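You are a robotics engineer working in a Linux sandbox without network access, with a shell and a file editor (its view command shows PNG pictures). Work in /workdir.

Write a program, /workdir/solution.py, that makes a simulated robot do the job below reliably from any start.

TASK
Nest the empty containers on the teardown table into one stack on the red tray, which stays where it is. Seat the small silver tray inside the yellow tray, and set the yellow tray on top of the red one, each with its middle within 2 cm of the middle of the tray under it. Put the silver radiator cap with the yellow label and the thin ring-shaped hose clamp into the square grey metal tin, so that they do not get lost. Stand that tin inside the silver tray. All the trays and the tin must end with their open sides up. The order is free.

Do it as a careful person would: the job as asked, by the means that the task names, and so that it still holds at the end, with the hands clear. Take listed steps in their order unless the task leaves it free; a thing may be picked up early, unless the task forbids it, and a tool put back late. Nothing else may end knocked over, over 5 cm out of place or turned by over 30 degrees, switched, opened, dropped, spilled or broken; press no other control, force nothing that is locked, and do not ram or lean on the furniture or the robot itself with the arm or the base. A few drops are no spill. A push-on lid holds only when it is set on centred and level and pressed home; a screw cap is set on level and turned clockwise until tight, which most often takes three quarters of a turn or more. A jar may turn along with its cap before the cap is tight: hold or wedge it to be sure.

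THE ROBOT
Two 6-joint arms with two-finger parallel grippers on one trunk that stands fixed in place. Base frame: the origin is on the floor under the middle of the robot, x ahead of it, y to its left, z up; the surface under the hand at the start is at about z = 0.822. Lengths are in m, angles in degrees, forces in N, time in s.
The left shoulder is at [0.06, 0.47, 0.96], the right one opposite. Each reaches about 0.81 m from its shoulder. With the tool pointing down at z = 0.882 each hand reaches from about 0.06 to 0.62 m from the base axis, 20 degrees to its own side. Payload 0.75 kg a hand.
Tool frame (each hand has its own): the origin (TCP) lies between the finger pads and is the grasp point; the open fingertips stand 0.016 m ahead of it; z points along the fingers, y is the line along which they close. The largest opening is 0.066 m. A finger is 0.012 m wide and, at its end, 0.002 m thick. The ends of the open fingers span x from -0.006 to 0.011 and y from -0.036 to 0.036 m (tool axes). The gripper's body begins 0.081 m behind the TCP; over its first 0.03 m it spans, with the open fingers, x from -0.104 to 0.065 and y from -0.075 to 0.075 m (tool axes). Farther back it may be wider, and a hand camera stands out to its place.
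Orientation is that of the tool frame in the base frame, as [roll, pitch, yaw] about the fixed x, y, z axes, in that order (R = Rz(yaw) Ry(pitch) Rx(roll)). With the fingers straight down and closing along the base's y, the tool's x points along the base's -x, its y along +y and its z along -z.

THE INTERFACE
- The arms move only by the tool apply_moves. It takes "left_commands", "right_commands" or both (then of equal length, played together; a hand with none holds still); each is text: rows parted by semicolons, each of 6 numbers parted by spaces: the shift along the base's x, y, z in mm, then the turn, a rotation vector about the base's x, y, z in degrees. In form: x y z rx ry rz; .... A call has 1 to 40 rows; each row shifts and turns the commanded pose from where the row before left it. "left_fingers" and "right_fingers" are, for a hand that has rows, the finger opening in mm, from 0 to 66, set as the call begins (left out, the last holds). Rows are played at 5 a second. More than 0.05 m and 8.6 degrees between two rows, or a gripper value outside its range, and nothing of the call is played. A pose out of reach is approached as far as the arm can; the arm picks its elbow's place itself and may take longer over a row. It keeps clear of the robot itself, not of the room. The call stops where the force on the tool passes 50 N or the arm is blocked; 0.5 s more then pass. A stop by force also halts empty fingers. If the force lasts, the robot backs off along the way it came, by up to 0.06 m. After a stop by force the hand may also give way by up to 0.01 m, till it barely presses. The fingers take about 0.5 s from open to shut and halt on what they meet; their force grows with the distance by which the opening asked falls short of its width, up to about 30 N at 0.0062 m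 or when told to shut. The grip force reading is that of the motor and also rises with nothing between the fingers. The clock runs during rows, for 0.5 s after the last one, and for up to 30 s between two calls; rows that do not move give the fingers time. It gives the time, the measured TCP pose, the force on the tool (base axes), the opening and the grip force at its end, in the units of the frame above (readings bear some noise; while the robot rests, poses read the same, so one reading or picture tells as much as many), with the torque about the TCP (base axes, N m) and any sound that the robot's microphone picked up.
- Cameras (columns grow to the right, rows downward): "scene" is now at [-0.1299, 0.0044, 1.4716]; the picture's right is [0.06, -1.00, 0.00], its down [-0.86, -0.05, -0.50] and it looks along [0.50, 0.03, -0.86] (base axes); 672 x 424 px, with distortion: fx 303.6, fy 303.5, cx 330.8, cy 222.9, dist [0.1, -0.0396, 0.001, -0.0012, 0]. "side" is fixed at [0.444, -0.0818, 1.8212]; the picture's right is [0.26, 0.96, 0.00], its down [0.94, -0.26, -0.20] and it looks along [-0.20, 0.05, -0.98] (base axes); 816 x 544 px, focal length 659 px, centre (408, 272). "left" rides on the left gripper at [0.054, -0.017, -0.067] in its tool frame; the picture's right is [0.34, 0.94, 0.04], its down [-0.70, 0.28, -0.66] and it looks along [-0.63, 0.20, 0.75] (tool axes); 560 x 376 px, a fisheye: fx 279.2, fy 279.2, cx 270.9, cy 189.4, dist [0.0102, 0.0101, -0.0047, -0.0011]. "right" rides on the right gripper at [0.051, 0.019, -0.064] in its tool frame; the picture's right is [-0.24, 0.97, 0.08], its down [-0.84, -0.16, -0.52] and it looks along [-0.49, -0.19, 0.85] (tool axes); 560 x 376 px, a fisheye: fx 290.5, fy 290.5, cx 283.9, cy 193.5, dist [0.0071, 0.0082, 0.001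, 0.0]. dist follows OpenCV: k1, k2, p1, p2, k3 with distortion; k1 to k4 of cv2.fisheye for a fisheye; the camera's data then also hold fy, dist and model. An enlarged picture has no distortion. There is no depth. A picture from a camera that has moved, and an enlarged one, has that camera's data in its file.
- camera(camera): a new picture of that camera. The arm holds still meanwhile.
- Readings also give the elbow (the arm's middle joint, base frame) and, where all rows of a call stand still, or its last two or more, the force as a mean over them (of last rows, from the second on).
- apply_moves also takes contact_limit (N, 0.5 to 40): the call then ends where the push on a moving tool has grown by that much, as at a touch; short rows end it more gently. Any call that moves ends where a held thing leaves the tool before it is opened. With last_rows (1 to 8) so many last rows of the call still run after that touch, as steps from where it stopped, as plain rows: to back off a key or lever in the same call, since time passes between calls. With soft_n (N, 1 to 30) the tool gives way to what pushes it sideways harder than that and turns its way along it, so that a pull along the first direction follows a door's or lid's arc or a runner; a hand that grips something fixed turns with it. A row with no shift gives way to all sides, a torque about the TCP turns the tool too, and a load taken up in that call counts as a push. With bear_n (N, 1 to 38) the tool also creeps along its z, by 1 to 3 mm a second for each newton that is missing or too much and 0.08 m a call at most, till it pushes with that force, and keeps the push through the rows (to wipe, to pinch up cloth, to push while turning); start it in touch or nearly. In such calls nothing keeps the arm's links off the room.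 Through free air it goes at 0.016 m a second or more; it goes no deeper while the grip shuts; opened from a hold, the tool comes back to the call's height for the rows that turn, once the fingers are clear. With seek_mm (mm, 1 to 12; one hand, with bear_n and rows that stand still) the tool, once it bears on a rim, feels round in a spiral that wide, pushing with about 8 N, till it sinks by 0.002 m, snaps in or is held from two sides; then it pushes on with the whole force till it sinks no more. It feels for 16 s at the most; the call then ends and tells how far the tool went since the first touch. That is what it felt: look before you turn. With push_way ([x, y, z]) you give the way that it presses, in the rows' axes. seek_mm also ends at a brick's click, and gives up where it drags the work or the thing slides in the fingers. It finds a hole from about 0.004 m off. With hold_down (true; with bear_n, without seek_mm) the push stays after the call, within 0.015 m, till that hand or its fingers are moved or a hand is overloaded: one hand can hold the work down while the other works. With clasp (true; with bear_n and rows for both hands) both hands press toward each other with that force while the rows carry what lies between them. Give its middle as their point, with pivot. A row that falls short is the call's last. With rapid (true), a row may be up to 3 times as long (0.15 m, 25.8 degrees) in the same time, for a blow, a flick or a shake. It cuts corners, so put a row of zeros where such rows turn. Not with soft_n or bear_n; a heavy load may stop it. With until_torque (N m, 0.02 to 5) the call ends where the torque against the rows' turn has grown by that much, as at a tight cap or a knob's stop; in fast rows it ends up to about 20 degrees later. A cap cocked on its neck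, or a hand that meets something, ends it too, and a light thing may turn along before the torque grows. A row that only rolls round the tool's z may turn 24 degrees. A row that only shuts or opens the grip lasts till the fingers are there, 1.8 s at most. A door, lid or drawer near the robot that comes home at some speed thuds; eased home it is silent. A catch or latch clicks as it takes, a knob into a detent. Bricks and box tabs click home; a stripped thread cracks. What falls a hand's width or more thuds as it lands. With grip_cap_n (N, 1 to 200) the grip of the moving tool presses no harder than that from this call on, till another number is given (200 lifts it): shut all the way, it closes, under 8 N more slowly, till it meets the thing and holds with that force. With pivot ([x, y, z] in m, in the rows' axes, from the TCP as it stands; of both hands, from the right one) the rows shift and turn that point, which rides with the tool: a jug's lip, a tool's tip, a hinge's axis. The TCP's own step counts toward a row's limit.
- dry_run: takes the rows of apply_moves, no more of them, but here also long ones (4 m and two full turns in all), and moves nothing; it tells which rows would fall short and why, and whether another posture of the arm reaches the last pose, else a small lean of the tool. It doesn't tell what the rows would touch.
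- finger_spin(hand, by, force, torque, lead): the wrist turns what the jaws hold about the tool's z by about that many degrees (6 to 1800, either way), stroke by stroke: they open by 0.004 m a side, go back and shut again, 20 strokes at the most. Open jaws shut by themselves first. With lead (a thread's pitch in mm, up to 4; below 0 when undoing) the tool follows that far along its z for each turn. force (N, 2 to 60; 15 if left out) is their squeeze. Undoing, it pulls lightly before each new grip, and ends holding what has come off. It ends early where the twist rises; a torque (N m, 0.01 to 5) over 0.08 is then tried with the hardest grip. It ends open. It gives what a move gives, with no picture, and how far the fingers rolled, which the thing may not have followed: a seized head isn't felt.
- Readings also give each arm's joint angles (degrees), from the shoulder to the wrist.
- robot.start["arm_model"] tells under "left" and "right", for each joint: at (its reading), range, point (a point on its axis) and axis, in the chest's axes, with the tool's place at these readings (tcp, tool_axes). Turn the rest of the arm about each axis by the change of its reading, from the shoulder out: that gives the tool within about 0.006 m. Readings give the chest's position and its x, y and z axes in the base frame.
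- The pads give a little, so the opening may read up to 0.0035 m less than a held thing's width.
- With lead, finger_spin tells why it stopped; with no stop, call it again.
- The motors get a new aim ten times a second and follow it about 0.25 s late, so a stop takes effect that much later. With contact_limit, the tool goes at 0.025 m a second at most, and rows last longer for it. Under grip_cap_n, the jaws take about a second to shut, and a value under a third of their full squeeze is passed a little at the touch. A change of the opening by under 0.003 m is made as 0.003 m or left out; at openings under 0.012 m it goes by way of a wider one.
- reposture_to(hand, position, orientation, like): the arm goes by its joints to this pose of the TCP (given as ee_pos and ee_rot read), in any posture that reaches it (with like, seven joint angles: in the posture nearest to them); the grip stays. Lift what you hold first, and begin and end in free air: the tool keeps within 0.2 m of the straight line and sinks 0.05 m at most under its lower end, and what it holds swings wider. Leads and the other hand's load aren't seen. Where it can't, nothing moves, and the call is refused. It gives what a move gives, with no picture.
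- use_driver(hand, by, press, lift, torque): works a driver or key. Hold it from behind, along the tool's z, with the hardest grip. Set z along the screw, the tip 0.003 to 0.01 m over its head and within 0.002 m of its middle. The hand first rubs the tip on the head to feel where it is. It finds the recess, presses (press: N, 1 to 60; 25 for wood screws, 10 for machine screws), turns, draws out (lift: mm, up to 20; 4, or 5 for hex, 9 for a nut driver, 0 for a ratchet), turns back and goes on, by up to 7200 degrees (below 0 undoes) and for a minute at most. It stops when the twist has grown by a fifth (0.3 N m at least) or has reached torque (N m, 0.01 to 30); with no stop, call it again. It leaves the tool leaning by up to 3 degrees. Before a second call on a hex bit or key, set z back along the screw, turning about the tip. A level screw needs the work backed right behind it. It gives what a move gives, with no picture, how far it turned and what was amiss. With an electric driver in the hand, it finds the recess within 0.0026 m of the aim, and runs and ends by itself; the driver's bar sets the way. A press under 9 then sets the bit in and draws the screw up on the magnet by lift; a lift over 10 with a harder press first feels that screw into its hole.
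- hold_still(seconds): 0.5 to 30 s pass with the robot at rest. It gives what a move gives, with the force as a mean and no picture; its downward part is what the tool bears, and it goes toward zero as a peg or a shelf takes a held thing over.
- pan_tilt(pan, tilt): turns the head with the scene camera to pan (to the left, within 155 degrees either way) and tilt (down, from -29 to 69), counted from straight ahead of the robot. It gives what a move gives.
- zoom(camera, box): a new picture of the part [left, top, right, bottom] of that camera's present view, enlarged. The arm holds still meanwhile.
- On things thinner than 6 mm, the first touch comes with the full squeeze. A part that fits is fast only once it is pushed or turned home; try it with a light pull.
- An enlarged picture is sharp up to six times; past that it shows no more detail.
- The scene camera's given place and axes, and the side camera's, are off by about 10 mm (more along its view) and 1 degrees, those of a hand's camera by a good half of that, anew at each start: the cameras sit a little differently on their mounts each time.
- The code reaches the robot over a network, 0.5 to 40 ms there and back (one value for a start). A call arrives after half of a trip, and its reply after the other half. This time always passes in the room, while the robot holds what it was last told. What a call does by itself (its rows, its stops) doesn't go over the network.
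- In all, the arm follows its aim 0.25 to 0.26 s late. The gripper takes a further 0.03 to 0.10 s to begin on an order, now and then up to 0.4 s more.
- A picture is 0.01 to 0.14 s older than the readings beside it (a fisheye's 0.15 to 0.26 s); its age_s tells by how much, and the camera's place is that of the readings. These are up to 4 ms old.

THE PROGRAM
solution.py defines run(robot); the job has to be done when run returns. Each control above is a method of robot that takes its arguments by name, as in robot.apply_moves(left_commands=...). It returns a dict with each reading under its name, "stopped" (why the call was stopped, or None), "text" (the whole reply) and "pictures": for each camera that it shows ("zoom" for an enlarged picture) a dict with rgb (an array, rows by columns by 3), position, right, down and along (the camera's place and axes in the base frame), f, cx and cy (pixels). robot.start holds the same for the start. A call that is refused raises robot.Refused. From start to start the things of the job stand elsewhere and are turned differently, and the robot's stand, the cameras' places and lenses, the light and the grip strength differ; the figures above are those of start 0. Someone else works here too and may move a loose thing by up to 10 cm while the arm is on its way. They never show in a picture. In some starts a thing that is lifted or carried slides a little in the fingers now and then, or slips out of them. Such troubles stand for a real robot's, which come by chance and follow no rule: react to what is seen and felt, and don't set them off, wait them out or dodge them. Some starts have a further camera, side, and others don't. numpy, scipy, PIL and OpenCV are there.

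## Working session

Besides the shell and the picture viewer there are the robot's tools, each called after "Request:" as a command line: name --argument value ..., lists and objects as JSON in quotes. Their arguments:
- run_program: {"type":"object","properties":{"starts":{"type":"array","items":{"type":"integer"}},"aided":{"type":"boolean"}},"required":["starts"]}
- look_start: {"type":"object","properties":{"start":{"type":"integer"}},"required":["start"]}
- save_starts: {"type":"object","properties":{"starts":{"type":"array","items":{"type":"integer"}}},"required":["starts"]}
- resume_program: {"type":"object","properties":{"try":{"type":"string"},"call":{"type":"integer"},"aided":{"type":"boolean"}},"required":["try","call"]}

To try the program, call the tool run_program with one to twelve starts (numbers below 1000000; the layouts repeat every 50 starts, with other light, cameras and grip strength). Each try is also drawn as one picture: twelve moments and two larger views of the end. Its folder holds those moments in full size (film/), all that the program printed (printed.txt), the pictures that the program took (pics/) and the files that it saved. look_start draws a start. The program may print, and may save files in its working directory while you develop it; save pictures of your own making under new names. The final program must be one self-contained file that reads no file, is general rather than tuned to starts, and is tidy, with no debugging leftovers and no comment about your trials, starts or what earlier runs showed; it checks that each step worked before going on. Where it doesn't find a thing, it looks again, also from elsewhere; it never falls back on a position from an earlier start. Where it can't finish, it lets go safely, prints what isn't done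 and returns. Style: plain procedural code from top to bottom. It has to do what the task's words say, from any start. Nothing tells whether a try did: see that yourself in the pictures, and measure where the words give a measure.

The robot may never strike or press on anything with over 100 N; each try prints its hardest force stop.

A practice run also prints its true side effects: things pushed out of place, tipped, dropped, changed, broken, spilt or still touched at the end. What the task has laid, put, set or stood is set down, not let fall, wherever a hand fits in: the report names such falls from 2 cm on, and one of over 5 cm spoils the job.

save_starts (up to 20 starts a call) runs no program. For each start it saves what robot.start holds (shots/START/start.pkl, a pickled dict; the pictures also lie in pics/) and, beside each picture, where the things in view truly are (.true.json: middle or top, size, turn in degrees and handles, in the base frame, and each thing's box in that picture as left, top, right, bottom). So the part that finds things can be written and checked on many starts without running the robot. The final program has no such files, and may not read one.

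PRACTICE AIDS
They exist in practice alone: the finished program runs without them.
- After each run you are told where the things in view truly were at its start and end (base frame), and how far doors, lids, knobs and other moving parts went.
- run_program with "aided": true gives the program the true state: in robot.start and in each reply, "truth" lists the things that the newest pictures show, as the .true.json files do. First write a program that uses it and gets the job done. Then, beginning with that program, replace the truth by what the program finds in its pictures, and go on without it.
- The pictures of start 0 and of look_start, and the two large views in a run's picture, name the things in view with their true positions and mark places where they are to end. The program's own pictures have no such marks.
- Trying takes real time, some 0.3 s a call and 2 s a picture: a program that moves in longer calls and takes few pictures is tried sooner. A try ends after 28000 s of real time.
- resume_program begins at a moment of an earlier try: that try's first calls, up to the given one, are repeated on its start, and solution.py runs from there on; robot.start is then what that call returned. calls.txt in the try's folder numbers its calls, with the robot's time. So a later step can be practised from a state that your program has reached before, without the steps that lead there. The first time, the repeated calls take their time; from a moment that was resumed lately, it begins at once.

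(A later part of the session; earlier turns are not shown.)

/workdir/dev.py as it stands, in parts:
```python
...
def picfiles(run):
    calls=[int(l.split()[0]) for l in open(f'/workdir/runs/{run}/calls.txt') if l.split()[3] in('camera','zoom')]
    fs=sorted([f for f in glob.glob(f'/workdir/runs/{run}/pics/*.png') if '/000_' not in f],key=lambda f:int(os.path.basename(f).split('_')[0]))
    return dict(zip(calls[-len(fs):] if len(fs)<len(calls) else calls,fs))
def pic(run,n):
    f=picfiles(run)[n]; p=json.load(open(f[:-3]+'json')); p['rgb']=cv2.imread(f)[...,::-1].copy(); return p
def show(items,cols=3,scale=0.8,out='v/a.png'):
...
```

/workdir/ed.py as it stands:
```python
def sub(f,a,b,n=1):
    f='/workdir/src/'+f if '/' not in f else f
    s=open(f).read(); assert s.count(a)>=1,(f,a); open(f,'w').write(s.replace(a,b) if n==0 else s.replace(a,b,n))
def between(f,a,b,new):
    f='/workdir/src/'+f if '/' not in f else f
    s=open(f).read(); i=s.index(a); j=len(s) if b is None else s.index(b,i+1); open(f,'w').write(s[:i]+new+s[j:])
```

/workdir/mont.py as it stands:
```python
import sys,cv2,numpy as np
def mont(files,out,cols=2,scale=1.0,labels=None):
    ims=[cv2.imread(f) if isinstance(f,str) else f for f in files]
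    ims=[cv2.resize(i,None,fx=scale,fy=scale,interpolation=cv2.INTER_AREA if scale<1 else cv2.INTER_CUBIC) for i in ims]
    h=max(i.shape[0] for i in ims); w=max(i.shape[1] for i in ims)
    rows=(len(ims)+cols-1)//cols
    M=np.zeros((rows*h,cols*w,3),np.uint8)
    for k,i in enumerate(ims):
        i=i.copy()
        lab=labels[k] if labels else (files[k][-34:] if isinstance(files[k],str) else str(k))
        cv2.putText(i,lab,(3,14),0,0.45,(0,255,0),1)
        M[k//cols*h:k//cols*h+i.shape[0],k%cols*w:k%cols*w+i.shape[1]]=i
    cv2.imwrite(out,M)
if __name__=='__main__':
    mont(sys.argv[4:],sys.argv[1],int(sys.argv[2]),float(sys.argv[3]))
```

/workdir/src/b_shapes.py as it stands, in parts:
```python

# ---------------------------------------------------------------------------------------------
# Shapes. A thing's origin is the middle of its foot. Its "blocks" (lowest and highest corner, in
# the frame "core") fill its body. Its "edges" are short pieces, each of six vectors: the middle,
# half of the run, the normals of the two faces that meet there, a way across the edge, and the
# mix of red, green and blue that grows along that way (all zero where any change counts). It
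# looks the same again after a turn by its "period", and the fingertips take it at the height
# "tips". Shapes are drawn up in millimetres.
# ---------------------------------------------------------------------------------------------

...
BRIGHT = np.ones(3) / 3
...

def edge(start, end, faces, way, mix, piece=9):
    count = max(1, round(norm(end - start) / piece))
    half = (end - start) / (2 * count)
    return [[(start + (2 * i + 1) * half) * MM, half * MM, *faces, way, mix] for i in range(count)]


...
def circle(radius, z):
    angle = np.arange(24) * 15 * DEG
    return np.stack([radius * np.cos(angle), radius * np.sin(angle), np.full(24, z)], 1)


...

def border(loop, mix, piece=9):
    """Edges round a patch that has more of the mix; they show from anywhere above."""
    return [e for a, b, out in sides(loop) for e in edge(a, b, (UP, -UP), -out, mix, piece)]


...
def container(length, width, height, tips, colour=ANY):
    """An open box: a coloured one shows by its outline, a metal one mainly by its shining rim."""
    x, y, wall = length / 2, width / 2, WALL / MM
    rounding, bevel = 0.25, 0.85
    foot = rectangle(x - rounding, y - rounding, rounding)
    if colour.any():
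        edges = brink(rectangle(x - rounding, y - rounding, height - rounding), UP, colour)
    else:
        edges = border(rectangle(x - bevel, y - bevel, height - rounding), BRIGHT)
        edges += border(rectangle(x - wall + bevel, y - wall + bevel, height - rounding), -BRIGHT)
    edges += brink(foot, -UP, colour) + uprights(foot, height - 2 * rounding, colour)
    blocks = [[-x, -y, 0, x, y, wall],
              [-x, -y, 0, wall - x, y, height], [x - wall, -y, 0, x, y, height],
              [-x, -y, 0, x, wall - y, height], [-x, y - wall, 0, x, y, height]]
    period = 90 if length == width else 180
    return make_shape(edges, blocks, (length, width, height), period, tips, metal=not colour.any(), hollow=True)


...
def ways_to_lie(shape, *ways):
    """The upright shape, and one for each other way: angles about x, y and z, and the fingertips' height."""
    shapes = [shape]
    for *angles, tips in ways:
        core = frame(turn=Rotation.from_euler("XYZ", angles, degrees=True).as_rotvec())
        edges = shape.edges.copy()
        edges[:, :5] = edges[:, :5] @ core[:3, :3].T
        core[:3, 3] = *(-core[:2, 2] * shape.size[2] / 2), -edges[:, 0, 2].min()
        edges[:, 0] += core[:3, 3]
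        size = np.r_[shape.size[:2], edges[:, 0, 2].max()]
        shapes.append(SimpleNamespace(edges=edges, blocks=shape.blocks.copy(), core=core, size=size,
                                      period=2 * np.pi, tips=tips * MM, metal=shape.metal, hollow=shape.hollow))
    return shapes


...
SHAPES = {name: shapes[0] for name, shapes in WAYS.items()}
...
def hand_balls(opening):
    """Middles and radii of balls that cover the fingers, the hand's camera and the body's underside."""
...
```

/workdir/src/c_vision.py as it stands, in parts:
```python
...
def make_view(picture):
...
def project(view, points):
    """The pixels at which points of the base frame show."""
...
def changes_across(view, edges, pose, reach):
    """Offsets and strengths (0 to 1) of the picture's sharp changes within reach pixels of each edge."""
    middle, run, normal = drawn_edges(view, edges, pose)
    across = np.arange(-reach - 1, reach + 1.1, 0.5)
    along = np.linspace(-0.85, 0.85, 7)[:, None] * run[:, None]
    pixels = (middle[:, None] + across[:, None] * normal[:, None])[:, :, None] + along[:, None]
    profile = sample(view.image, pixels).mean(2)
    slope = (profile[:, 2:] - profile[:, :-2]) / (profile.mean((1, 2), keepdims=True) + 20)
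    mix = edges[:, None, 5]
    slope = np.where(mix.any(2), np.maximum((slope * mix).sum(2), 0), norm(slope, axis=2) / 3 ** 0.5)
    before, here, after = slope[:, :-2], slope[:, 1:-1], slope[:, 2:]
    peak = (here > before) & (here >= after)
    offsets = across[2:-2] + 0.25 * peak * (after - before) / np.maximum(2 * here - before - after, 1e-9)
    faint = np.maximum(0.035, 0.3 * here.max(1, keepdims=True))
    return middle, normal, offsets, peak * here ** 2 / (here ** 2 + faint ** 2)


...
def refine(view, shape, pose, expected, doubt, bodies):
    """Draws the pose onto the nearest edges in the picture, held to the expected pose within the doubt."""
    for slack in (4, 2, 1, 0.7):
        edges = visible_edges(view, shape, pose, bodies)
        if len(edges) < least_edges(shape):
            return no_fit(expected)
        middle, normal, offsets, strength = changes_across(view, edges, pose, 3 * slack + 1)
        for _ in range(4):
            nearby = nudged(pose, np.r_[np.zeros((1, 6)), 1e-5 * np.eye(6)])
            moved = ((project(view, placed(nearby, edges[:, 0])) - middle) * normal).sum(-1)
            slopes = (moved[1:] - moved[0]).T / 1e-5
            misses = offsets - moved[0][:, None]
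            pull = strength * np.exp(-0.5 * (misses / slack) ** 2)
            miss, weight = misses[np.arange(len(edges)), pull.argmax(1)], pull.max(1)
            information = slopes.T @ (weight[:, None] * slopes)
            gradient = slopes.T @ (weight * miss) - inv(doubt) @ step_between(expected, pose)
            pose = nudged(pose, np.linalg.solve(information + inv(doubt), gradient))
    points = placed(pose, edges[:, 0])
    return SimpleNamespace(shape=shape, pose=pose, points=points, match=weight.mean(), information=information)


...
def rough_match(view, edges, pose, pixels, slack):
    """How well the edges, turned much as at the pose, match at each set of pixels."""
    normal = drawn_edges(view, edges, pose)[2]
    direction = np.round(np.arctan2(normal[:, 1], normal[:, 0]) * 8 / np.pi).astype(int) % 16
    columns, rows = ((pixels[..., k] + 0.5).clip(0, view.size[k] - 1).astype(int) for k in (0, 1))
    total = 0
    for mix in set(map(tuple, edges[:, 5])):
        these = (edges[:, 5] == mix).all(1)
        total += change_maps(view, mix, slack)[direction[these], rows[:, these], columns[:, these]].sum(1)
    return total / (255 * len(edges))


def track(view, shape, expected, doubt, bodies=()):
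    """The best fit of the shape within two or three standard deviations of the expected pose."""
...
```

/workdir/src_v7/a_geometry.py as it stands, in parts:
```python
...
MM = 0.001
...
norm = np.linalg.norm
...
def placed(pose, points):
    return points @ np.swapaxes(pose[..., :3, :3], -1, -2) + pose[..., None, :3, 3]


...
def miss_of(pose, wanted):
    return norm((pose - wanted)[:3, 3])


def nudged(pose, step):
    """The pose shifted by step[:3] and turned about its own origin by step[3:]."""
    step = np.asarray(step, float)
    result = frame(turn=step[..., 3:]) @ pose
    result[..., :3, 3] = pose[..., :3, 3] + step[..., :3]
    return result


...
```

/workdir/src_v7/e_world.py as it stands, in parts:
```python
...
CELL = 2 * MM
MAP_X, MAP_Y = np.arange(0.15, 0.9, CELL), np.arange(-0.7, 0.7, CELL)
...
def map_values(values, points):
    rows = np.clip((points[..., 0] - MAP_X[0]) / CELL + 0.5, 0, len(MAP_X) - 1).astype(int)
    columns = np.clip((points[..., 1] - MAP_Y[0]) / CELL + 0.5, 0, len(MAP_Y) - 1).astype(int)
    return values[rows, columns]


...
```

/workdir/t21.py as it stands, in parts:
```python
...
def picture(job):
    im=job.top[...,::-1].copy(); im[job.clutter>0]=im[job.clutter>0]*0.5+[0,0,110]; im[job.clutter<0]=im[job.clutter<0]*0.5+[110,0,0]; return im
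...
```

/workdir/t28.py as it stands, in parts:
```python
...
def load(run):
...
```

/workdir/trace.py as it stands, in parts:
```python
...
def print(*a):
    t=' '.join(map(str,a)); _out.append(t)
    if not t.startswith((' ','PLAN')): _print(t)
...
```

```bash
cd /workdir && cat > /tmp/e.py <<'E'
from ed import *
between('b_shapes.py','# Shapes. A thing','# ------------','''# Shapes. A thing's origin is the middle of its foot. Its "blocks" (lowest and highest corner, in
# the frame "core") fill its body. Its "edges" are short pieces, each of seven vectors: the middle,
# half of the run, the normals of the two faces that meet there, a way across the edge, how far a
# glare may shift it that way, and the mix of red, green and blue that grows along that way (all
# zero where any change counts). It looks the same again after a turn by its "period", and the
# fingertips take it at the height "tips". Shapes are drawn up in millimetres.
''')
sub('b_shapes.py','''def edge(start, end, faces, way, mix, piece=9):''','''def edge(start, end, faces, way, mix, piece=9, glare=0):''')
sub('b_shapes.py','''half * MM, *faces, way, mix] for''','''half * MM, *faces, way, way * glare * MM, mix] for''')
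sub('b_shapes.py','''def border(loop, mix, piece=9):''','''def border(loop, mix, piece=9, glare=0):''')
sub('b_shapes.py','''-out, mix, piece)]''','''-out, mix, piece, glare)]''')
sub('b_shapes.py','''height - rounding), -BRIGHT)''','''height - rounding), -BRIGHT, glare=bevel)''')
sub('b_shapes.py','''edges[:, :5] = edges[:, :5] @''','''edges[:, :6] = edges[:, :6] @''')
sub('c_vision.py','edges[:, None, 5]','edges[:, None, 6]')
sub('c_vision.py','edges[:, 5]','edges[:, 6]',0)
sub('c_vision.py','''    return SimpleNamespace(shape=shape, pose=pose, points=points, match=weight.mean(), information=information)
''','''    glare = ((project(view, placed(pose, edges[:, 0] + edges[:, 5])) - project(view, points)) * normal).sum(1)
    misses -= misses.clip(0, glare[:, None])
    match = (strength * np.exp(-0.5 * (misses / slack) ** 2)).max(1).mean()
    return SimpleNamespace(shape=shape, pose=pose, points=points, match=match, information=information)
''')
E
PYTHONPATH=. python3 /tmp/e.py && sh build.sh && grep -n "edges\[.*[456]\]" src/*.py | cut -c1-150; cat > t40.py <<'E'
# replay logged tracks of the metal containers: new match and pose against the logged, and a false one beside it
from dev import *
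R=[]
for f in sorted(glob.glob('runs/02[135]*/log.pkl'))[int(sys.argv[1])::2]:
    run=f[5:-8]; L=pickle.load(open(f,'rb'))
    F=[g for g in L['fits'] if g['name'] in('tin','silver tray') and g['kind']=='track' and g['match']>0]
    for g in F[::2]:
        p=pic(run,g['n']) if g['n'] in picfiles(run) else None
        if p is None: continue
        v=make_view(p); v.pose=g['cam']; s=SHAPES[g['name']]
        a=track(v,s,g['expected'],g['doubt'],g['bodies'])
        s0=SimpleNamespace(**vars(s)); s0.edges=s.edges.copy(); s0.edges[:,5]=0
        b=track(v,s0,g['expected'],g['doubt'],g['bodies'])
        an=np.random.uniform(0,6.28); w=nudged(g['expected'],[.06*np.cos(an),.06*np.sin(an),0,0,0,0])
        c,d=(track(v,x,w,g['doubt'],g['bodies']).match for x in (s,s0))
        R.append((g['name'],v.model=='fisheye',a.match,b.match,miss_of(a.pose,b.pose)/MM,c,d))
pickle.dump(R,open(f't40_{sys.argv[1]}.pkl','wb'))
E
(OMP_NUM_THREADS=1 timeout 560 python3 t40.py 0 &  OMP_NUM_THREADS=1 timeout 560 python3 t40.py 1; wait); python3 - <<'E'
import pickle,numpy as np
np.set_printoptions(precision=2,suppress=True)
R=sum((pickle.load(open(f'/workdir/t40_{k}.pkl','rb')) for k in (0,1)),[])
for n in('tin','silver tray'):
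    for h in (0,1):
        M=np.array([r[2:] for r in R if r[0]==n and r[1]==h]); P=lambda k,q: np.percentile(M[:,k],q)
        print(n,'hand' if h else 'scene',len(M),'new',P(0,[5,25,50]),'old',P(1,[5,25,50]),'shift',P(2,[75,95,99]),'false new',P(3,[50,95,99]),(M[:,3]>.3).mean().round(2),'old',P(4,[50,95,99]),(M[:,4]>.3).mean().round(2))
E
```

```text
1506 solution.py
src/b_shapes.py:102:        edges[:, :6] = edges[:, :6] @ core[:3, :3].T
src/c_vision.py:76:    way = project(view, placed(pose, edges[:, 0] + MM * edges[:, 4])) - middle
src/c_vision.py:94:    mix = edges[:, None, 6]
src/c_vision.py:133:    glare = ((project(view, placed(pose, edges[:, 0] + edges[:, 5])) - project(view, points)) * normal).sum(1)
src/c_vision.py:165:    for mix in set(map(tuple, edges[:, 6])):
src/c_vision.py:166:        these = (edges[:, 6] == mix).all(1)Traceback (most recent call last):
  File "<stdin>", line 3, in <module>
  File "<stdin>", line 3, in <genexpr>
FileNotFoundError: [Errno 2] No such file or directory: '/workdir/t40_0.pkl'
```

```bash
cd /workdir && sed -i 's/for g in F\[::2\]/for g in F[::5]/' t40.py && cat > t41.py <<'E'
import pickle,numpy as np
np.set_printoptions(precision=2,suppress=True)
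R=sum((pickle.load(open(f'/workdir/t40_{k}.pkl','rb')) for k in (0,1)),[])
for n in('tin','silver tray'):
    for h in (0,1):
        M=np.array([r[2:] for r in R if r[0]==n and r[1]==h]); P=lambda k,q: np.percentile(M[:,k],q)
        print(n,'hand' if h else 'scene',len(M),'new',P(0,[5,25,50]),'old',P(1,[5,25,50]),'shift',P(2,[75,95,99]),'false new',P(3,[50,95,99]),(M[:,3]>.3).mean().round(2),'old',P(4,[50,95,99]),(M[:,4]>.3).mean().round(2))
E
(OMP_NUM_THREADS=1 python3 t40.py 0 &  OMP_NUM_THREADS=1 python3 t40.py 1; wait); python3 t41.py
```

```text
tin scene 101 new [0.27 0.69 0.73] old [0.25 0.62 0.67] shift [ 0.02  1.5  25.52] false new [0.27 0.69 0.75] 0.42 old [0.25 0.6  0.68] 0.36
tin hand 117 new [0.54 0.63 0.68] old [0.49 0.58 0.65] shift [0.01 0.22 2.25] false new [0.24 0.52 0.66] 0.27 old [0.21 0.47 0.58] 0.24
silver tray scene 156 new [0.   0.7  0.73] old [0.   0.67 0.7 ] shift [ 0.    0.1  14.54] false new [0.23 0.7  0.76] 0.37 old [0.21 0.65 0.74] 0.33
silver tray hand 126 new [0.49 0.61 0.71] old [0.44 0.55 0.65] shift [0.01 0.69 1.63] false new [0.18 0.44 0.67] 0.16 old [0.17 0.42 0.6 ] 0.13
```

Request:
run_program --starts '[40,90,25,39,89,80,86,91,84,117]' --aided true

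```text
start 40: the program ran to its end; ended at 506 s after 235 calls; force stops 0; side effects: none; picture: runs/026_start40/film.png
truly, at the start (base frame, m): bolt tray middle [0.353, -0.016, 0.837], turned -93.0 degrees; sorting tray middle [0.51, 0.199, 0.843], turned -89.0 degrees; parts tray middle [0.522, -0.064, 0.843], turned 0.0 degrees; radiator cap middle [0.297, -0.343, 0.835], turned 114.0 degrees; screw tin middle [0.526, -0.333, 0.858], turned 67.0 degrees; hose clamp middle [0.316, -0.162, 0.829], turned 62.0 degrees; fitted oil filter middle [0.655, -0.229, 0.913], turned -78.0 degrees; oil filter housing middle [0.655, -0.229, 0.846], turned -78.0 degrees; wiring harness middle [0.555, -0.591, 0.85], turned -130.0 degrees
truly, at the end (base frame, m): bolt tray middle [0.523, -0.06, 0.881], turned 170.0 degrees; sorting tray middle [0.525, -0.061, 0.883], turned 170.0 degrees; parts tray middle [0.522, -0.064, 0.843], turned 0.0 degrees; radiator cap middle [0.519, -0.058, 0.887], turned 125.0 degrees; screw tin middle [0.52, -0.059, 0.906], turned 80.0 degrees; hose clamp middle [0.519, -0.053, 0.905], turned 27.0 degrees; camshaft middle [0.26, -0.793, 0.847], turned -96.0 degrees; wiring harness middle [0.306, -0.834, 0.86], turned -96.0 degrees; wiring harness middle [0.555, -0.591, 0.85], turned -130.0 degrees; timing cover middle [0.467, -0.823, 0.868], turned -116.0 degrees
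the cap is not where it was
Done.
calls 235 pictures 133 cpu 160

start 90: the program ran to its end; ended at 461 s after 212 calls; force stops 0; side effects: none; picture: runs/026_start90/film.png
truly, at the start (base frame, m): bolt tray middle [0.353, -0.016, 0.837], turned -93.0 degrees; sorting tray middle [0.51, 0.199, 0.843], turned -89.0 degrees; parts tray middle [0.522, -0.064, 0.843], turned 0.0 degrees; radiator cap middle [0.297, -0.343, 0.835], turned 114.0 degrees; screw tin middle [0.526, -0.333, 0.858], turned 67.0 degrees; hose clamp middle [0.316, -0.162, 0.829], turned 62.0 degrees; fitted oil filter middle [0.655, -0.229, 0.913], turned -78.0 degrees; oil filter housing middle [0.655, -0.229, 0.846], turned -78.0 degrees; wiring harness middle [0.555, -0.591, 0.85], turned -130.0 degrees
truly, at the end (base frame, m): bolt tray middle [0.521, -0.063, 0.881], turned 170.0 degrees; sorting tray middle [0.523, -0.062, 0.883], turned 170.0 degrees; parts tray middle [0.522, -0.064, 0.843], turned 0.0 degrees; radiator cap middle [0.515, -0.051, 0.887], turned 132.0 degrees; screw tin middle [0.516, -0.062, 0.906], turned 80.0 degrees; hose clamp middle [0.507, -0.064, 0.905], turned 37.0 degrees; camshaft middle [0.26, -0.793, 0.847], turned -96.0 degrees; wiring harness middle [0.306, -0.834, 0.86], turned -96.0 degrees; wiring harness middle [0.555, -0.591, 0.85], turned -130.0 degrees; timing cover middle [0.467, -0.823, 0.868], turned -116.0 degrees
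Done.
calls 212 pictures 117 cpu 142

start 25: the program ran to its end; ended at 475 s after 222 calls; force stops 0; side effects: none; picture: runs/026_start25/film.png
truly, at the start (base frame, m): bolt tray middle [0.324, 0.086, 0.84], turned -89.0 degrees; sorting tray middle [0.461, 0.087, 0.846], turned -91.0 degrees; parts tray middle [0.459, -0.16, 0.846], turned 178.0 degrees; radiator cap middle [0.301, -0.337, 0.839], turned -119.0 degrees; screw tin middle [0.5, -0.418, 0.861], turned -89.0 degrees; hose clamp middle [0.299, -0.155, 0.832], turned -115.0 degrees; fitted oil filter middle [0.619, -0.319, 0.916], turned -44.0 degrees; oil filter housing middle [0.619, -0.319, 0.849], turned -44.0 degrees; wiring harness middle [0.574, -0.615, 0.853], turned -81.0 degrees; piston tray middle [0.624, 0.14, 0.841], turned -84.0 degrees; coolant tank cap middle [0.739, -0.11, 0.947], turned -96.0 degrees
truly, at the end (base frame, m): bolt tray middle [0.459, -0.161, 0.884], turned -12.0 degrees; sorting tray middle [0.46, -0.159, 0.886], turned -12.0 degrees; parts tray middle [0.459, -0.16, 0.846], turned 178.0 degrees; radiator cap middle [0.459, -0.163, 0.891], turned -145.0 degrees; screw tin middle [0.457, -0.16, 0.909], turned -102.0 degrees; hose clamp middle [0.446, -0.169, 0.907], turned -151.0 degrees; camshaft middle [0.266, -0.827, 0.85], turned -93.0 degrees; wiring harness middle [0.315, -0.867, 0.864], turned -93.0 degrees; valve spring middle [0.554, 0.4, 0.852], turned 162.0 degrees; wiring harness middle [0.574, -0.615, 0.853], turned -81.0 degrees; rocker arm middle [0.588, 0.469, 0.836], turned -118.0 degrees; timing cover middle [0.475, -0.848, 0.871], turned -113.0 degrees; valve lifter middle [0.621, 0.625, 0.839], turned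 45.0 degrees
Done.
calls 222 pictures 123 cpu 154

start 39: the program ran to its end; ended at 459 s after 220 calls; force stops 0; side effects: none; picture: runs/026_start39/film.png
truly, at the start (base frame, m): bolt tray middle [0.301, 0.107, 0.844], turned -96.0 degrees; sorting tray middle [0.438, 0.075, 0.85], turned -99.0 degrees; parts tray middle [0.469, -0.162, 0.85], turned -98.0 degrees; radiator cap middle [0.28, -0.413, 0.843], turned -7.0 degrees; screw tin middle [0.404, -0.412, 0.865], turned -70.0 degrees; hose clamp middle [0.314, -0.201, 0.836], turned 61.0 degrees; fitted oil filter middle [0.63, -0.261, 0.92], turned -86.0 degrees; valve spring middle [0.557, 0.379, 0.856], turned 137.0 degrees; rocker arm middle [0.568, 0.482, 0.84], turned -118.0 degrees; maxi fuse middle [0.527, 0.297, 0.834], turned -153.0 degrees; oil filter housing middle [0.63, -0.261, 0.853], turned -86.0 degrees
truly, at the end (base frame, m): bolt tray middle [0.47, -0.161, 0.888], turned -108.0 degrees; sorting tray middle [0.471, -0.162, 0.89], turned -108.0 degrees; parts tray middle [0.469, -0.162, 0.85], turned -98.0 degrees; radiator cap middle [0.468, -0.158, 0.895], turned -65.0 degrees; screw tin middle [0.47, -0.161, 0.913], turned -108.0 degrees; hose clamp middle [0.472, -0.165, 0.912], turned 21.0 degrees; camshaft middle [0.247, -0.814, 0.854], turned -93.0 degrees; wiring harness middle [0.519, -0.593, 0.857], turned -117.0 degrees; wiring harness middle [0.295, -0.853, 0.868], turned -93.0 degrees; rocker arm middle [0.568, 0.482, 0.84], turned -118.0 degrees; valve spring middle [0.557, 0.379, 0.856], turned 137.0 degrees; maxi fuse middle [0.527, 0.297, 0.834], turned -153.0 degrees; valve lifter middle [0.601, 0.638, 0.843], turned 45.0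 degrees; timing cover middle [0.456, -0.834, 0.875], turned -113.0 degrees; flange bolt middle [0.619, 0.515, 0.837], turned -178.0 degrees; flange bolt middle [0.625, 0.459, 0.837], turned -59.0 degrees
Done.
calls 220 pictures 125 cpu 157

start 89: the program ran to its end; ended at 480 s after 234 calls; force stops 0; side effects: none; picture: runs/026_start89/film.png
truly, at the start (base frame, m): bolt tray middle [0.301, 0.107, 0.844], turned -96.0 degrees; sorting tray middle [0.438, 0.075, 0.85], turned -99.0 degrees; parts tray middle [0.469, -0.162, 0.85], turned -98.0 degrees; radiator cap middle [0.28, -0.413, 0.843], turned -7.0 degrees; screw tin middle [0.404, -0.412, 0.865], turned -70.0 degrees; hose clamp middle [0.314, -0.201, 0.836], turned 61.0 degrees; valve spring middle [0.557, 0.379, 0.856], turned 137.0 degrees; rocker arm middle [0.568, 0.482, 0.84], turned -118.0 degrees; maxi fuse middle [0.527, 0.297, 0.834], turned -153.0 degrees; wiring harness middle [0.519, -0.593, 0.857], turned -117.0 degrees; flange bolt middle [0.625, 0.459, 0.837], turned -59.0 degrees; relay middle [0.622, 0.378, 0.848], turned 157.0 degrees; flange bolt middle [0.619, 0.515, 0.837], turned -178.0 degrees; fitted oil filter middle [0.63, -0.261, 0.92], turned -86.0 degrees; valve lifter middle [0.601, 0.638, 0.843], turned 45.0 degrees; socket middle [0.664, 0.37, 0.849], turned 50.0 degrees
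truly, at the end (base frame, m): bolt tray middle [0.469, -0.161, 0.888], turned -108.0 degrees; sorting tray middle [0.469, -0.162, 0.89], turned -108.0 degrees; parts tray middle [0.469, -0.162, 0.85], turned -98.0 degrees; radiator cap middle [0.483, -0.163, 0.899], turned -88.0 degrees; screw tin middle [0.469, -0.162, 0.913], turned -109.0 degrees; hose clamp middle [0.455, -0.147, 0.901], turned 47.0 degrees; camshaft middle [0.247, -0.814, 0.854], turned -93.0 degrees; wiring harness middle [0.295, -0.853, 0.868], turned -93.0 degrees; wiring harness middle [0.519, -0.593, 0.857], turned -117.0 degrees; rocker arm middle [0.568, 0.482, 0.84], turned -118.0 degrees; valve spring middle [0.557, 0.379, 0.856], turned 137.0 degrees; timing cover middle [0.456, -0.834, 0.875], turned -113.0 degrees; maxi fuse middle [0.527, 0.297, 0.834], turned -153.0 degrees; valve lifter middle [0.601, 0.638, 0.843], turned 45.0 degrees; flange bolt middle [0.619, 0.515, 0.837], turned -178.0 degrees; flange bolt middle [0.625, 0.459, 0.837], turned -59.0 degrees
Done.
calls 234 pictures 135 cpu 171

start 80: the program ran to its end; ended at 569 s after 272 calls; force stops 0; side effects: none; picture: runs/026_start80/film.png
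truly, at the start (base frame, m): bolt tray middle [0.383, 0.104, 0.831], turned -97.0 degrees; sorting tray middle [0.53, 0.17, 0.837], turned -90.0 degrees; parts tray middle [0.527, -0.093, 0.837], turned -5.0 degrees; radiator cap middle [0.423, -0.241, 0.83], turned -82.0 degrees; screw tin middle [0.529, -0.266, 0.852], turned 94.0 degrees; hose clamp middle [0.355, -0.058, 0.823], turned -40.0 degrees; fitted oil filter middle [0.694, -0.199, 0.907], turned -115.0 degrees; oil filter housing middle [0.694, -0.199, 0.84], turned -115.0 degrees
truly, at the end (base frame, m): bolt tray middle [0.519, -0.103, 0.875], turned -174.0 degrees; sorting tray middle [0.524, -0.093, 0.877], turned 5.0 degrees; parts tray middle [0.527, -0.093, 0.837], turned -5.0 degrees; radiator cap middle [0.516, -0.105, 0.882], turned -131.0 degrees; screw tin middle [0.517, -0.104, 0.9], turned 96.0 degrees; hose clamp middle [0.514, -0.1, 0.899], turned -46.0 degrees; camshaft middle [0.364, -0.778, 0.841], turned -90.0 degrees; wiring harness middle [0.414, -0.815, 0.855], turned -90.0 degrees; rocker arm middle [0.619, 0.533, 0.827], turned -115.0 degrees; valve spring middle [0.622, 0.435, 0.843], turned 156.0 degrees
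Done.
calls 272 pictures 150 cpu 168

start 86: the program ran to its end; ended at 615 s after 295 calls; force stops 0; side effects: none; picture: runs/026_start86/film.png
truly, at the start (base frame, m): bolt tray middle [0.345, 0.177, 0.844], turned -85.0 degrees; sorting tray middle [0.491, 0.161, 0.85], turned -92.0 degrees; parts tray middle [0.537, -0.114, 0.85], turned -103.0 degrees; radiator cap middle [0.399, -0.247, 0.843], turned -27.0 degrees; screw tin middle [0.412, -0.385, 0.865], turned -138.0 degrees; hose clamp middle [0.362, -0.163, 0.836], turned -86.0 degrees; maxi fuse middle [0.543, 0.316, 0.834], turned -119.0 degrees
truly, at the end (base frame, m): bolt tray middle [0.536, -0.115, 0.888], turned -112.0 degrees; sorting tray middle [0.537, -0.114, 0.89], turned -113.0 degrees; parts tray middle [0.538, -0.114, 0.85], turned -103.0 degrees; radiator cap middle [0.527, -0.108, 0.895], turned 25.0 degrees; screw tin middle [0.534, -0.114, 0.913], turned -112.0 degrees; hose clamp middle [0.545, -0.134, 0.902], turned -88.0 degrees; camshaft middle [0.387, -0.793, 0.854], turned -87.0 degrees; rocker arm middle [0.571, 0.529, 0.84], turned -112.0 degrees; wiring harness middle [0.439, -0.827, 0.868], turned -87.0 degrees; valve spring middle [0.573, 0.394, 0.856], turned -136.0 degrees; valve lifter middle [0.587, 0.688, 0.843], turned 51.0 degrees; flange bolt middle [0.618, 0.568, 0.836], turned -172.0 degrees; flange bolt middle [0.63, 0.512, 0.836], turned -53.0 degrees; maxi fuse middle [0.543, 0.316, 0.834], turned -119.0 degrees; relay middle [0.637, 0.446, 0.848], turned 176.0 degrees; piston middle [0.646, 0.663, 0.859], turned 167.0 degrees
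Done.
calls 295 pictures 161 cpu 188

start 91: the program ran to its end; ended at 590 s after 258 calls; force stops 0; side effects: none; picture: runs/026_start91/film.png
truly, at the start (base frame, m): bolt tray middle [0.298, 0.12, 0.837], turned -93.0 degrees; sorting tray middle [0.442, 0.16, 0.843], turned -87.0 degrees; parts tray middle [0.425, -0.062, 0.843], turned 98.0 degrees; radiator cap middle [0.289, -0.104, 0.836], turned -3.0 degrees; screw tin middle [0.402, -0.289, 0.858], turned 139.0 degrees; hose clamp middle [0.302, -0.014, 0.829], turned -127.0 degrees; fitted oil filter middle [0.616, -0.129, 0.914], turned -105.0 degrees; oil filter housing middle [0.616, -0.129, 0.846], turned -105.0 degrees; piston tray middle [0.59, 0.246, 0.838], turned -86.0 degrees
truly, at the end (base frame, m): bolt tray middle [0.428, -0.064, 0.881], turned -73.0 degrees; sorting tray middle [0.426, -0.062, 0.883], turned -72.0 degrees; parts tray middle [0.425, -0.062, 0.843], turned 98.0 degrees; radiator cap middle [0.422, -0.071, 0.888], turned -27.0 degrees; screw tin middle [0.426, -0.065, 0.906], turned 106.0 degrees; hose clamp middle [0.421, -0.057, 0.906], turned 172.0 degrees; camshaft middle [0.354, -0.759, 0.847], turned -86.0 degrees; valve spring middle [0.488, 0.457, 0.849], turned 137.0 degrees; wiring harness middle [0.408, -0.792, 0.861], turned -86.0 degrees; rocker arm middle [0.504, 0.561, 0.834], turned -83.0 degrees; maxi fuse middle [0.527, 0.381, 0.828], turned -115.0 degrees; relay middle [0.574, 0.437, 0.842], turned 128.0 degrees; flange bolt middle [0.569, 0.551, 0.83], turned -52.0 degrees; flange bolt middle [0.556, 0.606, 0.83], turned -171.0 degrees; socket middle [0.613, 0.465, 0.842], turned 98.0 degrees; timing cover middle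 [0.564, -0.753, 0.869], turned -106.0 degrees
stopped in row 12 (left hand): the held thing left the tool; the commanded pose is now the measured one
stopped in row 13 (left hand): the held thing left the tool; the commanded pose is now the measured one
Done.
calls 258 pictures 142 cpu 190

start 84: the program ran to its end; ended at 569 s after 261 calls; force stops 0; side effects: none; picture: runs/026_start84/film.png
truly, at the start (base frame, m): bolt tray middle [0.35, 0.188, 0.829], turned -87.0 degrees; sorting tray middle [0.504, 0.147, 0.835], turned -96.0 degrees; parts tray middle [0.49, -0.082, 0.835], turned 87.0 degrees; radiator cap middle [0.329, -0.379, 0.828], turned 15.0 degrees; screw tin middle [0.518, -0.299, 0.85], turned 155.0 degrees; hose clamp middle [0.375, -0.178, 0.821], turned 100.0 degrees
truly, at the end (base frame, m): bolt tray middle [0.495, -0.078, 0.873], turned -103.0 degrees; sorting tray middle [0.491, -0.08, 0.875], turned -103.0 degrees; parts tray middle [0.49, -0.082, 0.835], turned 87.0 degrees; radiator cap middle [0.497, -0.087, 0.884], turned 32.0 degrees; screw tin middle [0.495, -0.08, 0.898], turned 167.0 degrees; hose clamp middle [0.486, -0.055, 0.89], turned -112.0 degrees; camshaft middle [0.306, -0.767, 0.839], turned -93.0 degrees; wiring harness middle [0.354, -0.806, 0.853], turned -93.0 degrees; valve spring middle [0.565, 0.429, 0.841], turned -179.0 degrees; wiring harness middle [0.576, -0.531, 0.843], turned -74.0 degrees; timing cover middle [0.533, -0.774, 0.861], turned -106.0 degrees; rocker arm middle [0.616, 0.531, 0.826], turned -118.0 degrees
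the clamp is not where it was
stopped in row 11 (left hand): the held thing left the tool; the commanded pose is now the measured one
Done.
calls 261 pictures 152 cpu 188

start 117: the program ran to its end; ended at 579 s after 275 calls; force stops 0; side effects: none; picture: runs/026_start117/film.png
truly, at the start (base frame, m): bolt tray middle [0.322, 0.087, 0.836], turned -81.0 degrees; sorting tray middle [0.451, 0.22, 0.842], turned -80.0 degrees; parts tray middle [0.484, -0.155, 0.842], turned -54.0 degrees; radiator cap middle [0.339, -0.314, 0.835], turned 38.0 degrees; screw tin middle [0.515, -0.353, 0.857], turned 17.0 degrees; hose clamp middle [0.323, -0.087, 0.828], turned 68.0 degrees; fitted oil filter middle [0.672, -0.143, 0.912], turned -72.0 degrees; oil filter housing middle [0.672, -0.143, 0.845], turned -72.0 degrees; piston tray middle [0.613, 0.234, 0.837], turned -87.0 degrees
truly, at the end (base frame, m): bolt tray middle [0.486, -0.154, 0.88], turned -64.0 degrees; sorting tray middle [0.486, -0.154, 0.882], turned -64.0 degrees; parts tray middle [0.484, -0.155, 0.842], turned -54.0 degrees; radiator cap middle [0.483, -0.16, 0.887], turned 71.0 degrees; screw tin middle [0.485, -0.155, 0.905], turned 26.0 degrees; hose clamp middle [0.486, -0.146, 0.903], turned 68.0 degrees; camshaft middle [0.353, -0.765, 0.846], turned -87.0 degrees; valve spring middle [0.517, 0.452, 0.848], turned 144.0 degrees; wiring harness middle [0.405, -0.799, 0.86], turned -87.0 degrees; rocker arm middle [0.54, 0.557, 0.832], turned -112.0 degrees; maxi fuse middle [0.53, 0.363, 0.826], turned -139.0 degrees; flange bolt middle [0.599, 0.539, 0.829], turned -53.0 degrees; relay middle [0.604, 0.422, 0.84], turned 121.0 degrees; flange bolt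 middle [0.587, 0.595, 0.829], turned -172.0 degrees; timing cover middle [0.557, -0.771, 0.867], turned -124.0 degrees; valve lifter middle [0.556, 0.715, 0.835], turned 51.0 degrees
the cap is not where it was
Done.
calls 275 pictures 155 cpu 181
```

```bash
cd /workdir && cat > t42.py <<'E'
import glob,pickle,numpy as np,sys
own={'sorting tray','bolt tray','screw tin','radiator cap','hose clamp'}
for f in sorted(glob.glob('runs/02[1356]*/log.pkl')):
    L=pickle.load(open(f,'rb')); seen={}; out=[]
    for i,(k,a,o) in enumerate([(0,0,L['start'])]+L['rec']):
        if isinstance(o,str): continue
        for t in o.get('truth') or []:
            if t['name'] in own or 'centre' not in t: continue
            c=np.array(t['centre']); l=seen.setdefault(t['name'],[])
            j=min(range(len(l)),key=lambda j:np.linalg.norm(l[j][1]-c),default=None)
            if j is None or np.linalg.norm(l[j][1]-c)>0.03: l.append((i,c))
            elif np.linalg.norm(l[j][1]-c)>0.0025: out.append('%s #%d-%d %.0fmm'%(t['name'],l[j][0],i,1000*np.linalg.norm(l[j][1]-c))); l[j]=(i,c)
            else: l[j]=(i,l[j][1])
    if out: print(f[5:-8],out[:8])
E
python3 t42.py; grep -h " fit \(tin\|silver\)" runs/026*/trace.txt | sed 's/ tray//' | awk '{print $3,$5,substr($4,1,4)}' | sort | uniq -c
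```

```text
025_start30 ['valve spring #150-151 7mm']
026_start80 ['valve spring #120-121 3mm']
     54 silver w0 m0.7
     16 silver w0 m0.8
      1 tin w0 m0.5
     25 tin w0 m0.6
     43 tin w0 m0.7
      1 tin w0 m0.8
```

```bash
cd /workdir && grep "^PLAN\|#12[0-3] move" runs/026_start80/trace.txt | sed 's/  */ /g' | cut -c1-130; OMP_NUM_THREADS=1 python3 -c "
from dev import *
c=[n for n in picfiles('026_start80') if 117<n<126]; print(c)
show([('026_start80',c[:4])],2,0.8)"
```

```text
PLAN cap right -> tin lean 0 cost 0.2 carry 102-102 grip [ 4.4 0.0 27.0] goal [ 525.6 -269.7 865.6] yaw 48 0s
PLAN clamp right -> tin lean 0 cost 0.6 carry 73-102 grip [ 4.4 0.0 19.0] goal [ 523.5 -268.4 865.6] yaw -41 0s
PLAN yellow tray left -> None lean 7 cost 6.5 carry 60-60 grip [-2.4 68.0 27.4] goal [461.9 325.3 820.6] yaw 98 14s
PLAN yellow tray left -> red tray lean 35 cost 3.7 carry 60-102 grip [-98.0 12.8 21.6] goal [524.6 -95.8 860.7] yaw 4 0s
 #121 move left [-0.2 -0.8 -4.4] miss [ 1.5 0.1 4.4 0.2 -0.6 0.2] strain 0.00
 #123 move left [-1.5 -0.1 -4.4] miss [ 2.4 0.1 3.4 0.1 -0.8 0.2] strain 0.00
PLAN silver tray right -> yellow tray lean 28 cost 4.6 carry 75-116 grip [-3.6 48.0 26.2] goal [ 519.0 -101.2 867.1] yaw 4 7s
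PLAN tin right -> silver tray lean 14 cost 0.3 carry 116-116 grip [ 0.4 -37.9 62.6] goal [ 512.9 -104.8 871.0] yaw 5 0s
[118, 120, 122]
```

View /workdir/v/a.png

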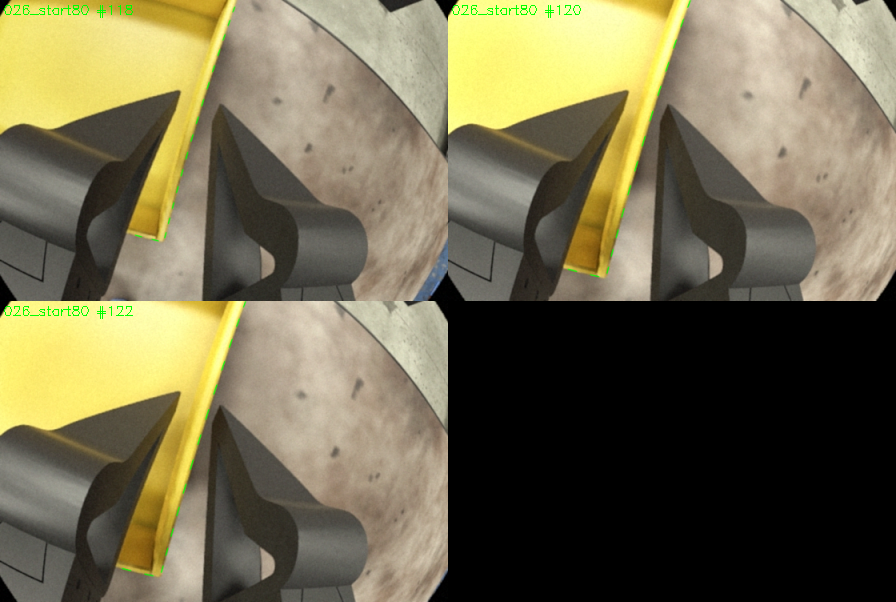

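```bash
cd /workdir && grep "^PLAN" runs/02[1356]*/trace.txt | sed 's/.*start\([0-9]*\).*PLAN \(...\).*\(left\|right\) -> \(...\).* lean \([0-9]*\) cost \([0-9.]*\).*/\1 \2 \4 L\5 c\6/' | awk '{c=substr($5,2)+0; if (c>3.3) printf "%s | ", $0}'; echo; cat t21.py
```

```text
102 yel Non L0 c4.3 | 102 sil Non L0 c3.4 | 104 yel Non L14 c5.2 | 107 yel red L35 c3.5 | 107 sil yel L28 c4.1 | 113 sil Non L0 c4.7 | 115 yel Non L14 c4.7 | 26 tin sil L35 c3.6 | 57 yel red L35 c3.5 | 57 sil yel L35 c4.4 | 101 yel red L35 c3.9 | 67 yel Non L0 c4.3 | 69 yel red L35 c3.6 | 74 yel Non L14 c4.0 | 30 yel Non L7 c6.0 | 30 yel red L42 c5.7 | 30 yel red L35 c4.7 | 30 yel red L35 c5.7 | 30 sil Non L21 c3.9 | 117 yel Non L0 c4.5 | 80 yel Non L7 c6.5 | 80 yel red L35 c3.7 | 80 sil yel L28 c4.6 | 84 sil yel L35 c4.1 | 86 yel Non L21 c7.7 | 
# offline planner on jobs/<layout>.pkl
from dev import *
import dev
def load(s):
    job,W,I=pickle.load(open(f'jobs/{s}.pkl','rb')); WAYS.update(W); SHAPES.update({n:W[n][i] for n,i in I.items()}); return job
def picture(job):
    im=job.top[...,::-1].copy(); im[job.clutter>0]=im[job.clutter>0]*0.5+[0,0,110]; im[job.clutter<0]=im[job.clutter<0]*0.5+[110,0,0]; return im
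def outline(im,n,pose,col):
    x,y=SHAPES[n].size[:2]/2; p=placed(pose,rectangle(x,y,0)); cv2.polylines(im,[np.int32(np.c_[(p[:,1]-MAP_Y[0])/CELL,(p[:,0]-MAP_X[0])/CELL])],True,col,1,cv2.LINE_AA)
if __name__=='__main__':
  for s in sys.argv[1:]:
    job=load(s); out=[]; im=picture(job)
    for k in range(12):
        t1=time.time(); p=next_plan(job)
        if not p: break
        n=p.name; lean=180-tilt_of(p.grip)/DEG; x='RELAY'
        if p.base:
            rel=inv(job.poses[p.base])@p.goal
            x={'yellow tray':'tw%.0f'%((yaw_of(rel)/DEG+90)%180-90),'silver tray':'s%.0f'%(rel[1,3]/MM)}.get(n,'')
        else: job.relays.append(n); outline(im,n,p.goal,(0,255,0))
        out.append('%s %s l%.0f c%.1f %s(%.0fs)'%(n[:3],p.hand.name[0],lean,p.cost,x,time.time()-t1))
        job.poses[n]=p.goal
        if p.base=='tin': del job.poses[n]; job.in_tin[n]=True
    cv2.imwrite(f'jobs/{s}.png',im[::-1,::-1][90:,60:-60])
    print(s,' | '.join(out),'' if all(is_done(job,n) for n in BASES) else 'FAIL',flush=True)
```

```bash
cd /workdir && OMP_NUM_THREADS=1 python3 t20.py 026_start80 && cat > t43.py <<'E'
from t21 import *
job=load('80'); L=pickle.load(open('runs/026_start80/log.pkl','rb')); tool=L['views'][122]['tool']
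b=hand_balls(18); p=placed(tool,b[:,:3]); h=p[:,2]-b[:,3]-job.table; c=map_values(job.clutter,p)
for i in np.where((h<0.06)&(b[:,3]>0))[0]: print(p[i,:2]/MM,'h %.0f clutter %.0f'%(h[i]/MM,c[i]/MM),end=' | ')
im=picture(job); hm=cv2.applyColorMap(np.uint8(job.clutter.clip(0)*1800),cv2.COLORMAP_JET); o=[]
for m in (job.top[...,::-1].copy(),hm):
    m=cv2.resize(m,None,fx=3,fy=3,interpolation=cv2.INTER_NEAREST)
    for i in np.where((h<0.06)&(b[:,3]>0))[0]: cv2.circle(m,(int(3*(p[i,1]-MAP_Y[0])/CELL),int(3*(p[i,0]-MAP_X[0])/CELL)),3,(255,255,255),-1)
    cv2.circle(m,(int(3*(0.435-MAP_Y[0])/CELL),int(3*(0.618-MAP_X[0])/CELL)),22,(0,255,0),1)
    o.append(m[300:950,1350:1950][::-1,::-1])
cv2.imwrite('v/a.png',np.concatenate(o,1))
E
OMP_NUM_THREADS=1 python3 t43.py
```

```text
026_start80 6 57s
[601.1 375.4] h 29 clutter 0 | [598.6 392.2] h 29 clutter 0 | [596.1 409.1] h 30 clutter 0 | [593.6 425.9] h 30 clutter 0 | [591.1 442.7] h 30 clutter 0 | [588.6 459.5] h 30 clutter 0 | [586.1 476.3] h 30 clutter 0 | [583.6 493.1] h 30 clutter 0 | [581.1 510.0] h 30 clutter 0 | [587.3 373.4] h 39 clutter 0 | [584.9 390.2] h 39 clutter 0 | [582.4 407.0] h 39 clutter 0 | [579.9 423.8] h 39 clutter 0 | [577.4 440.6] h 39 clutter 0 | [574.9 457.5] h 39 clutter 0 | [572.4 474.3] h 39 clutter 0 | [569.9 491.1] h 39 clutter 0 | [567.4 507.9] h 39 clutter 0 | [573.6 371.3] h 49 clutter 0 | [571.1 388.2] h 49 clutter 0 | [568.6 405.0] h 49 clutter 0 | [566.1 421.8] h 49 clutter 0 | [563.6 438.6] h 49 clutter 0 | [561.1 455.4] h 49 clutter 0 | [558.6 472.2] h 49 clutter 0 | [556.2 489.0] h 49 clutter 0 | [553.7 505.9] h 49 clutter 0 | [559.9 369.3] h 59 clutter 0 | [557.4 386.1] h 59 clutter 0 | [554.9 402.9] h 59 clutter 0 | [552.4 419.7] h 59 clutter 0 | [549.9 436.6] h 59 clutter 0 | [547.4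 453.4] h 59 clutter 0 | [544.9 470.2] h 59 clutter 0 | [542.4 487.0] h 59 clutter 0 | [539.9 503.8] h 59 clutter 0 | 
```

View /workdir/v/a.png

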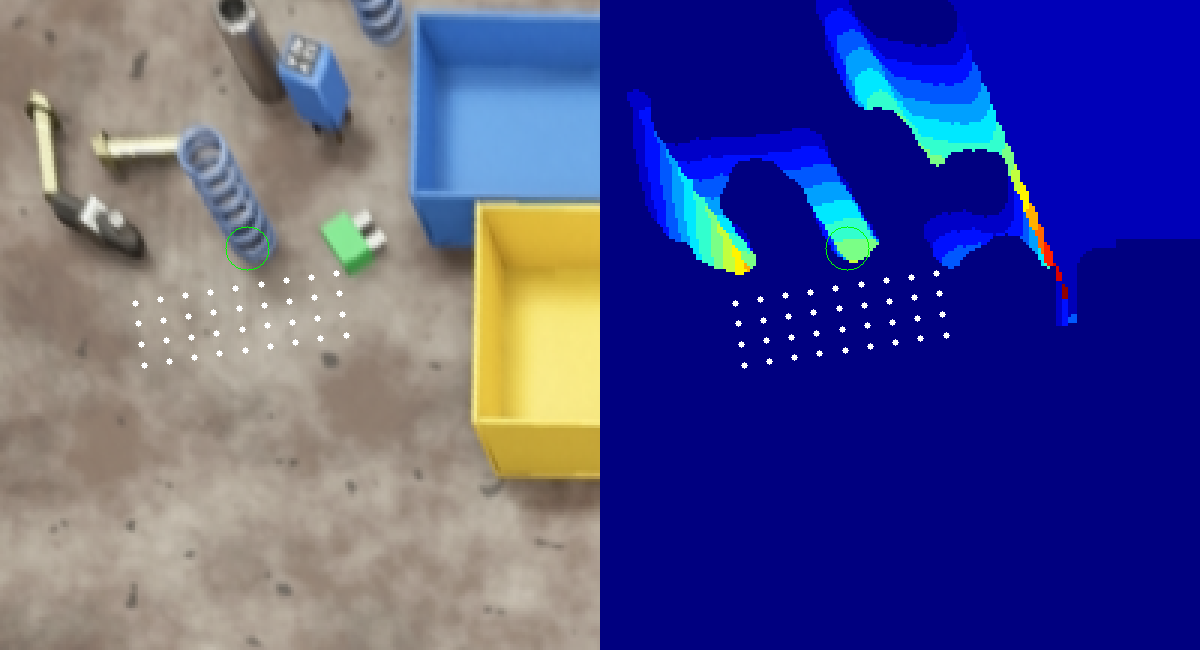

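```bash
cd /workdir && export OMP_NUM_THREADS=1; (for r in 026_start86 026_start84 026_start90; do python3 t20.py $r; done & for r in 025_start30 026_start91 026_start89; do python3 t20.py $r; done; wait); sed -i "s/SHAPES.update({n:W\[n\]\[i\] for n,i in I.items()}); return job/SHAPES.update({n:W[n][i] for n,i in I.items()}); job.fallen=set(); return job/" t21.py; ls jobs/*.pkl | sed 's/jobs.//; s/.pkl//' | sort -n > /tmp/all; wc -l /tmp/all; (python3 t21.py $(sed -n '1~2p' /tmp/all) > /tmp/o1 & python3 t21.py $(sed -n '2~2p' /tmp/all) > /tmp/o2; wait); sort -n /tmp/o1 /tmp/o2 | sed 's/([0-9]*s)//g' > a.txt; wc -l a.txt
```

```text
026_start86 6 56s
025_start30 6 59s
026_start84 6 64s
026_start91 6 61s
026_start90 6 57s
026_start89 6 66s
37 /tmp/all
37 a.txt
```

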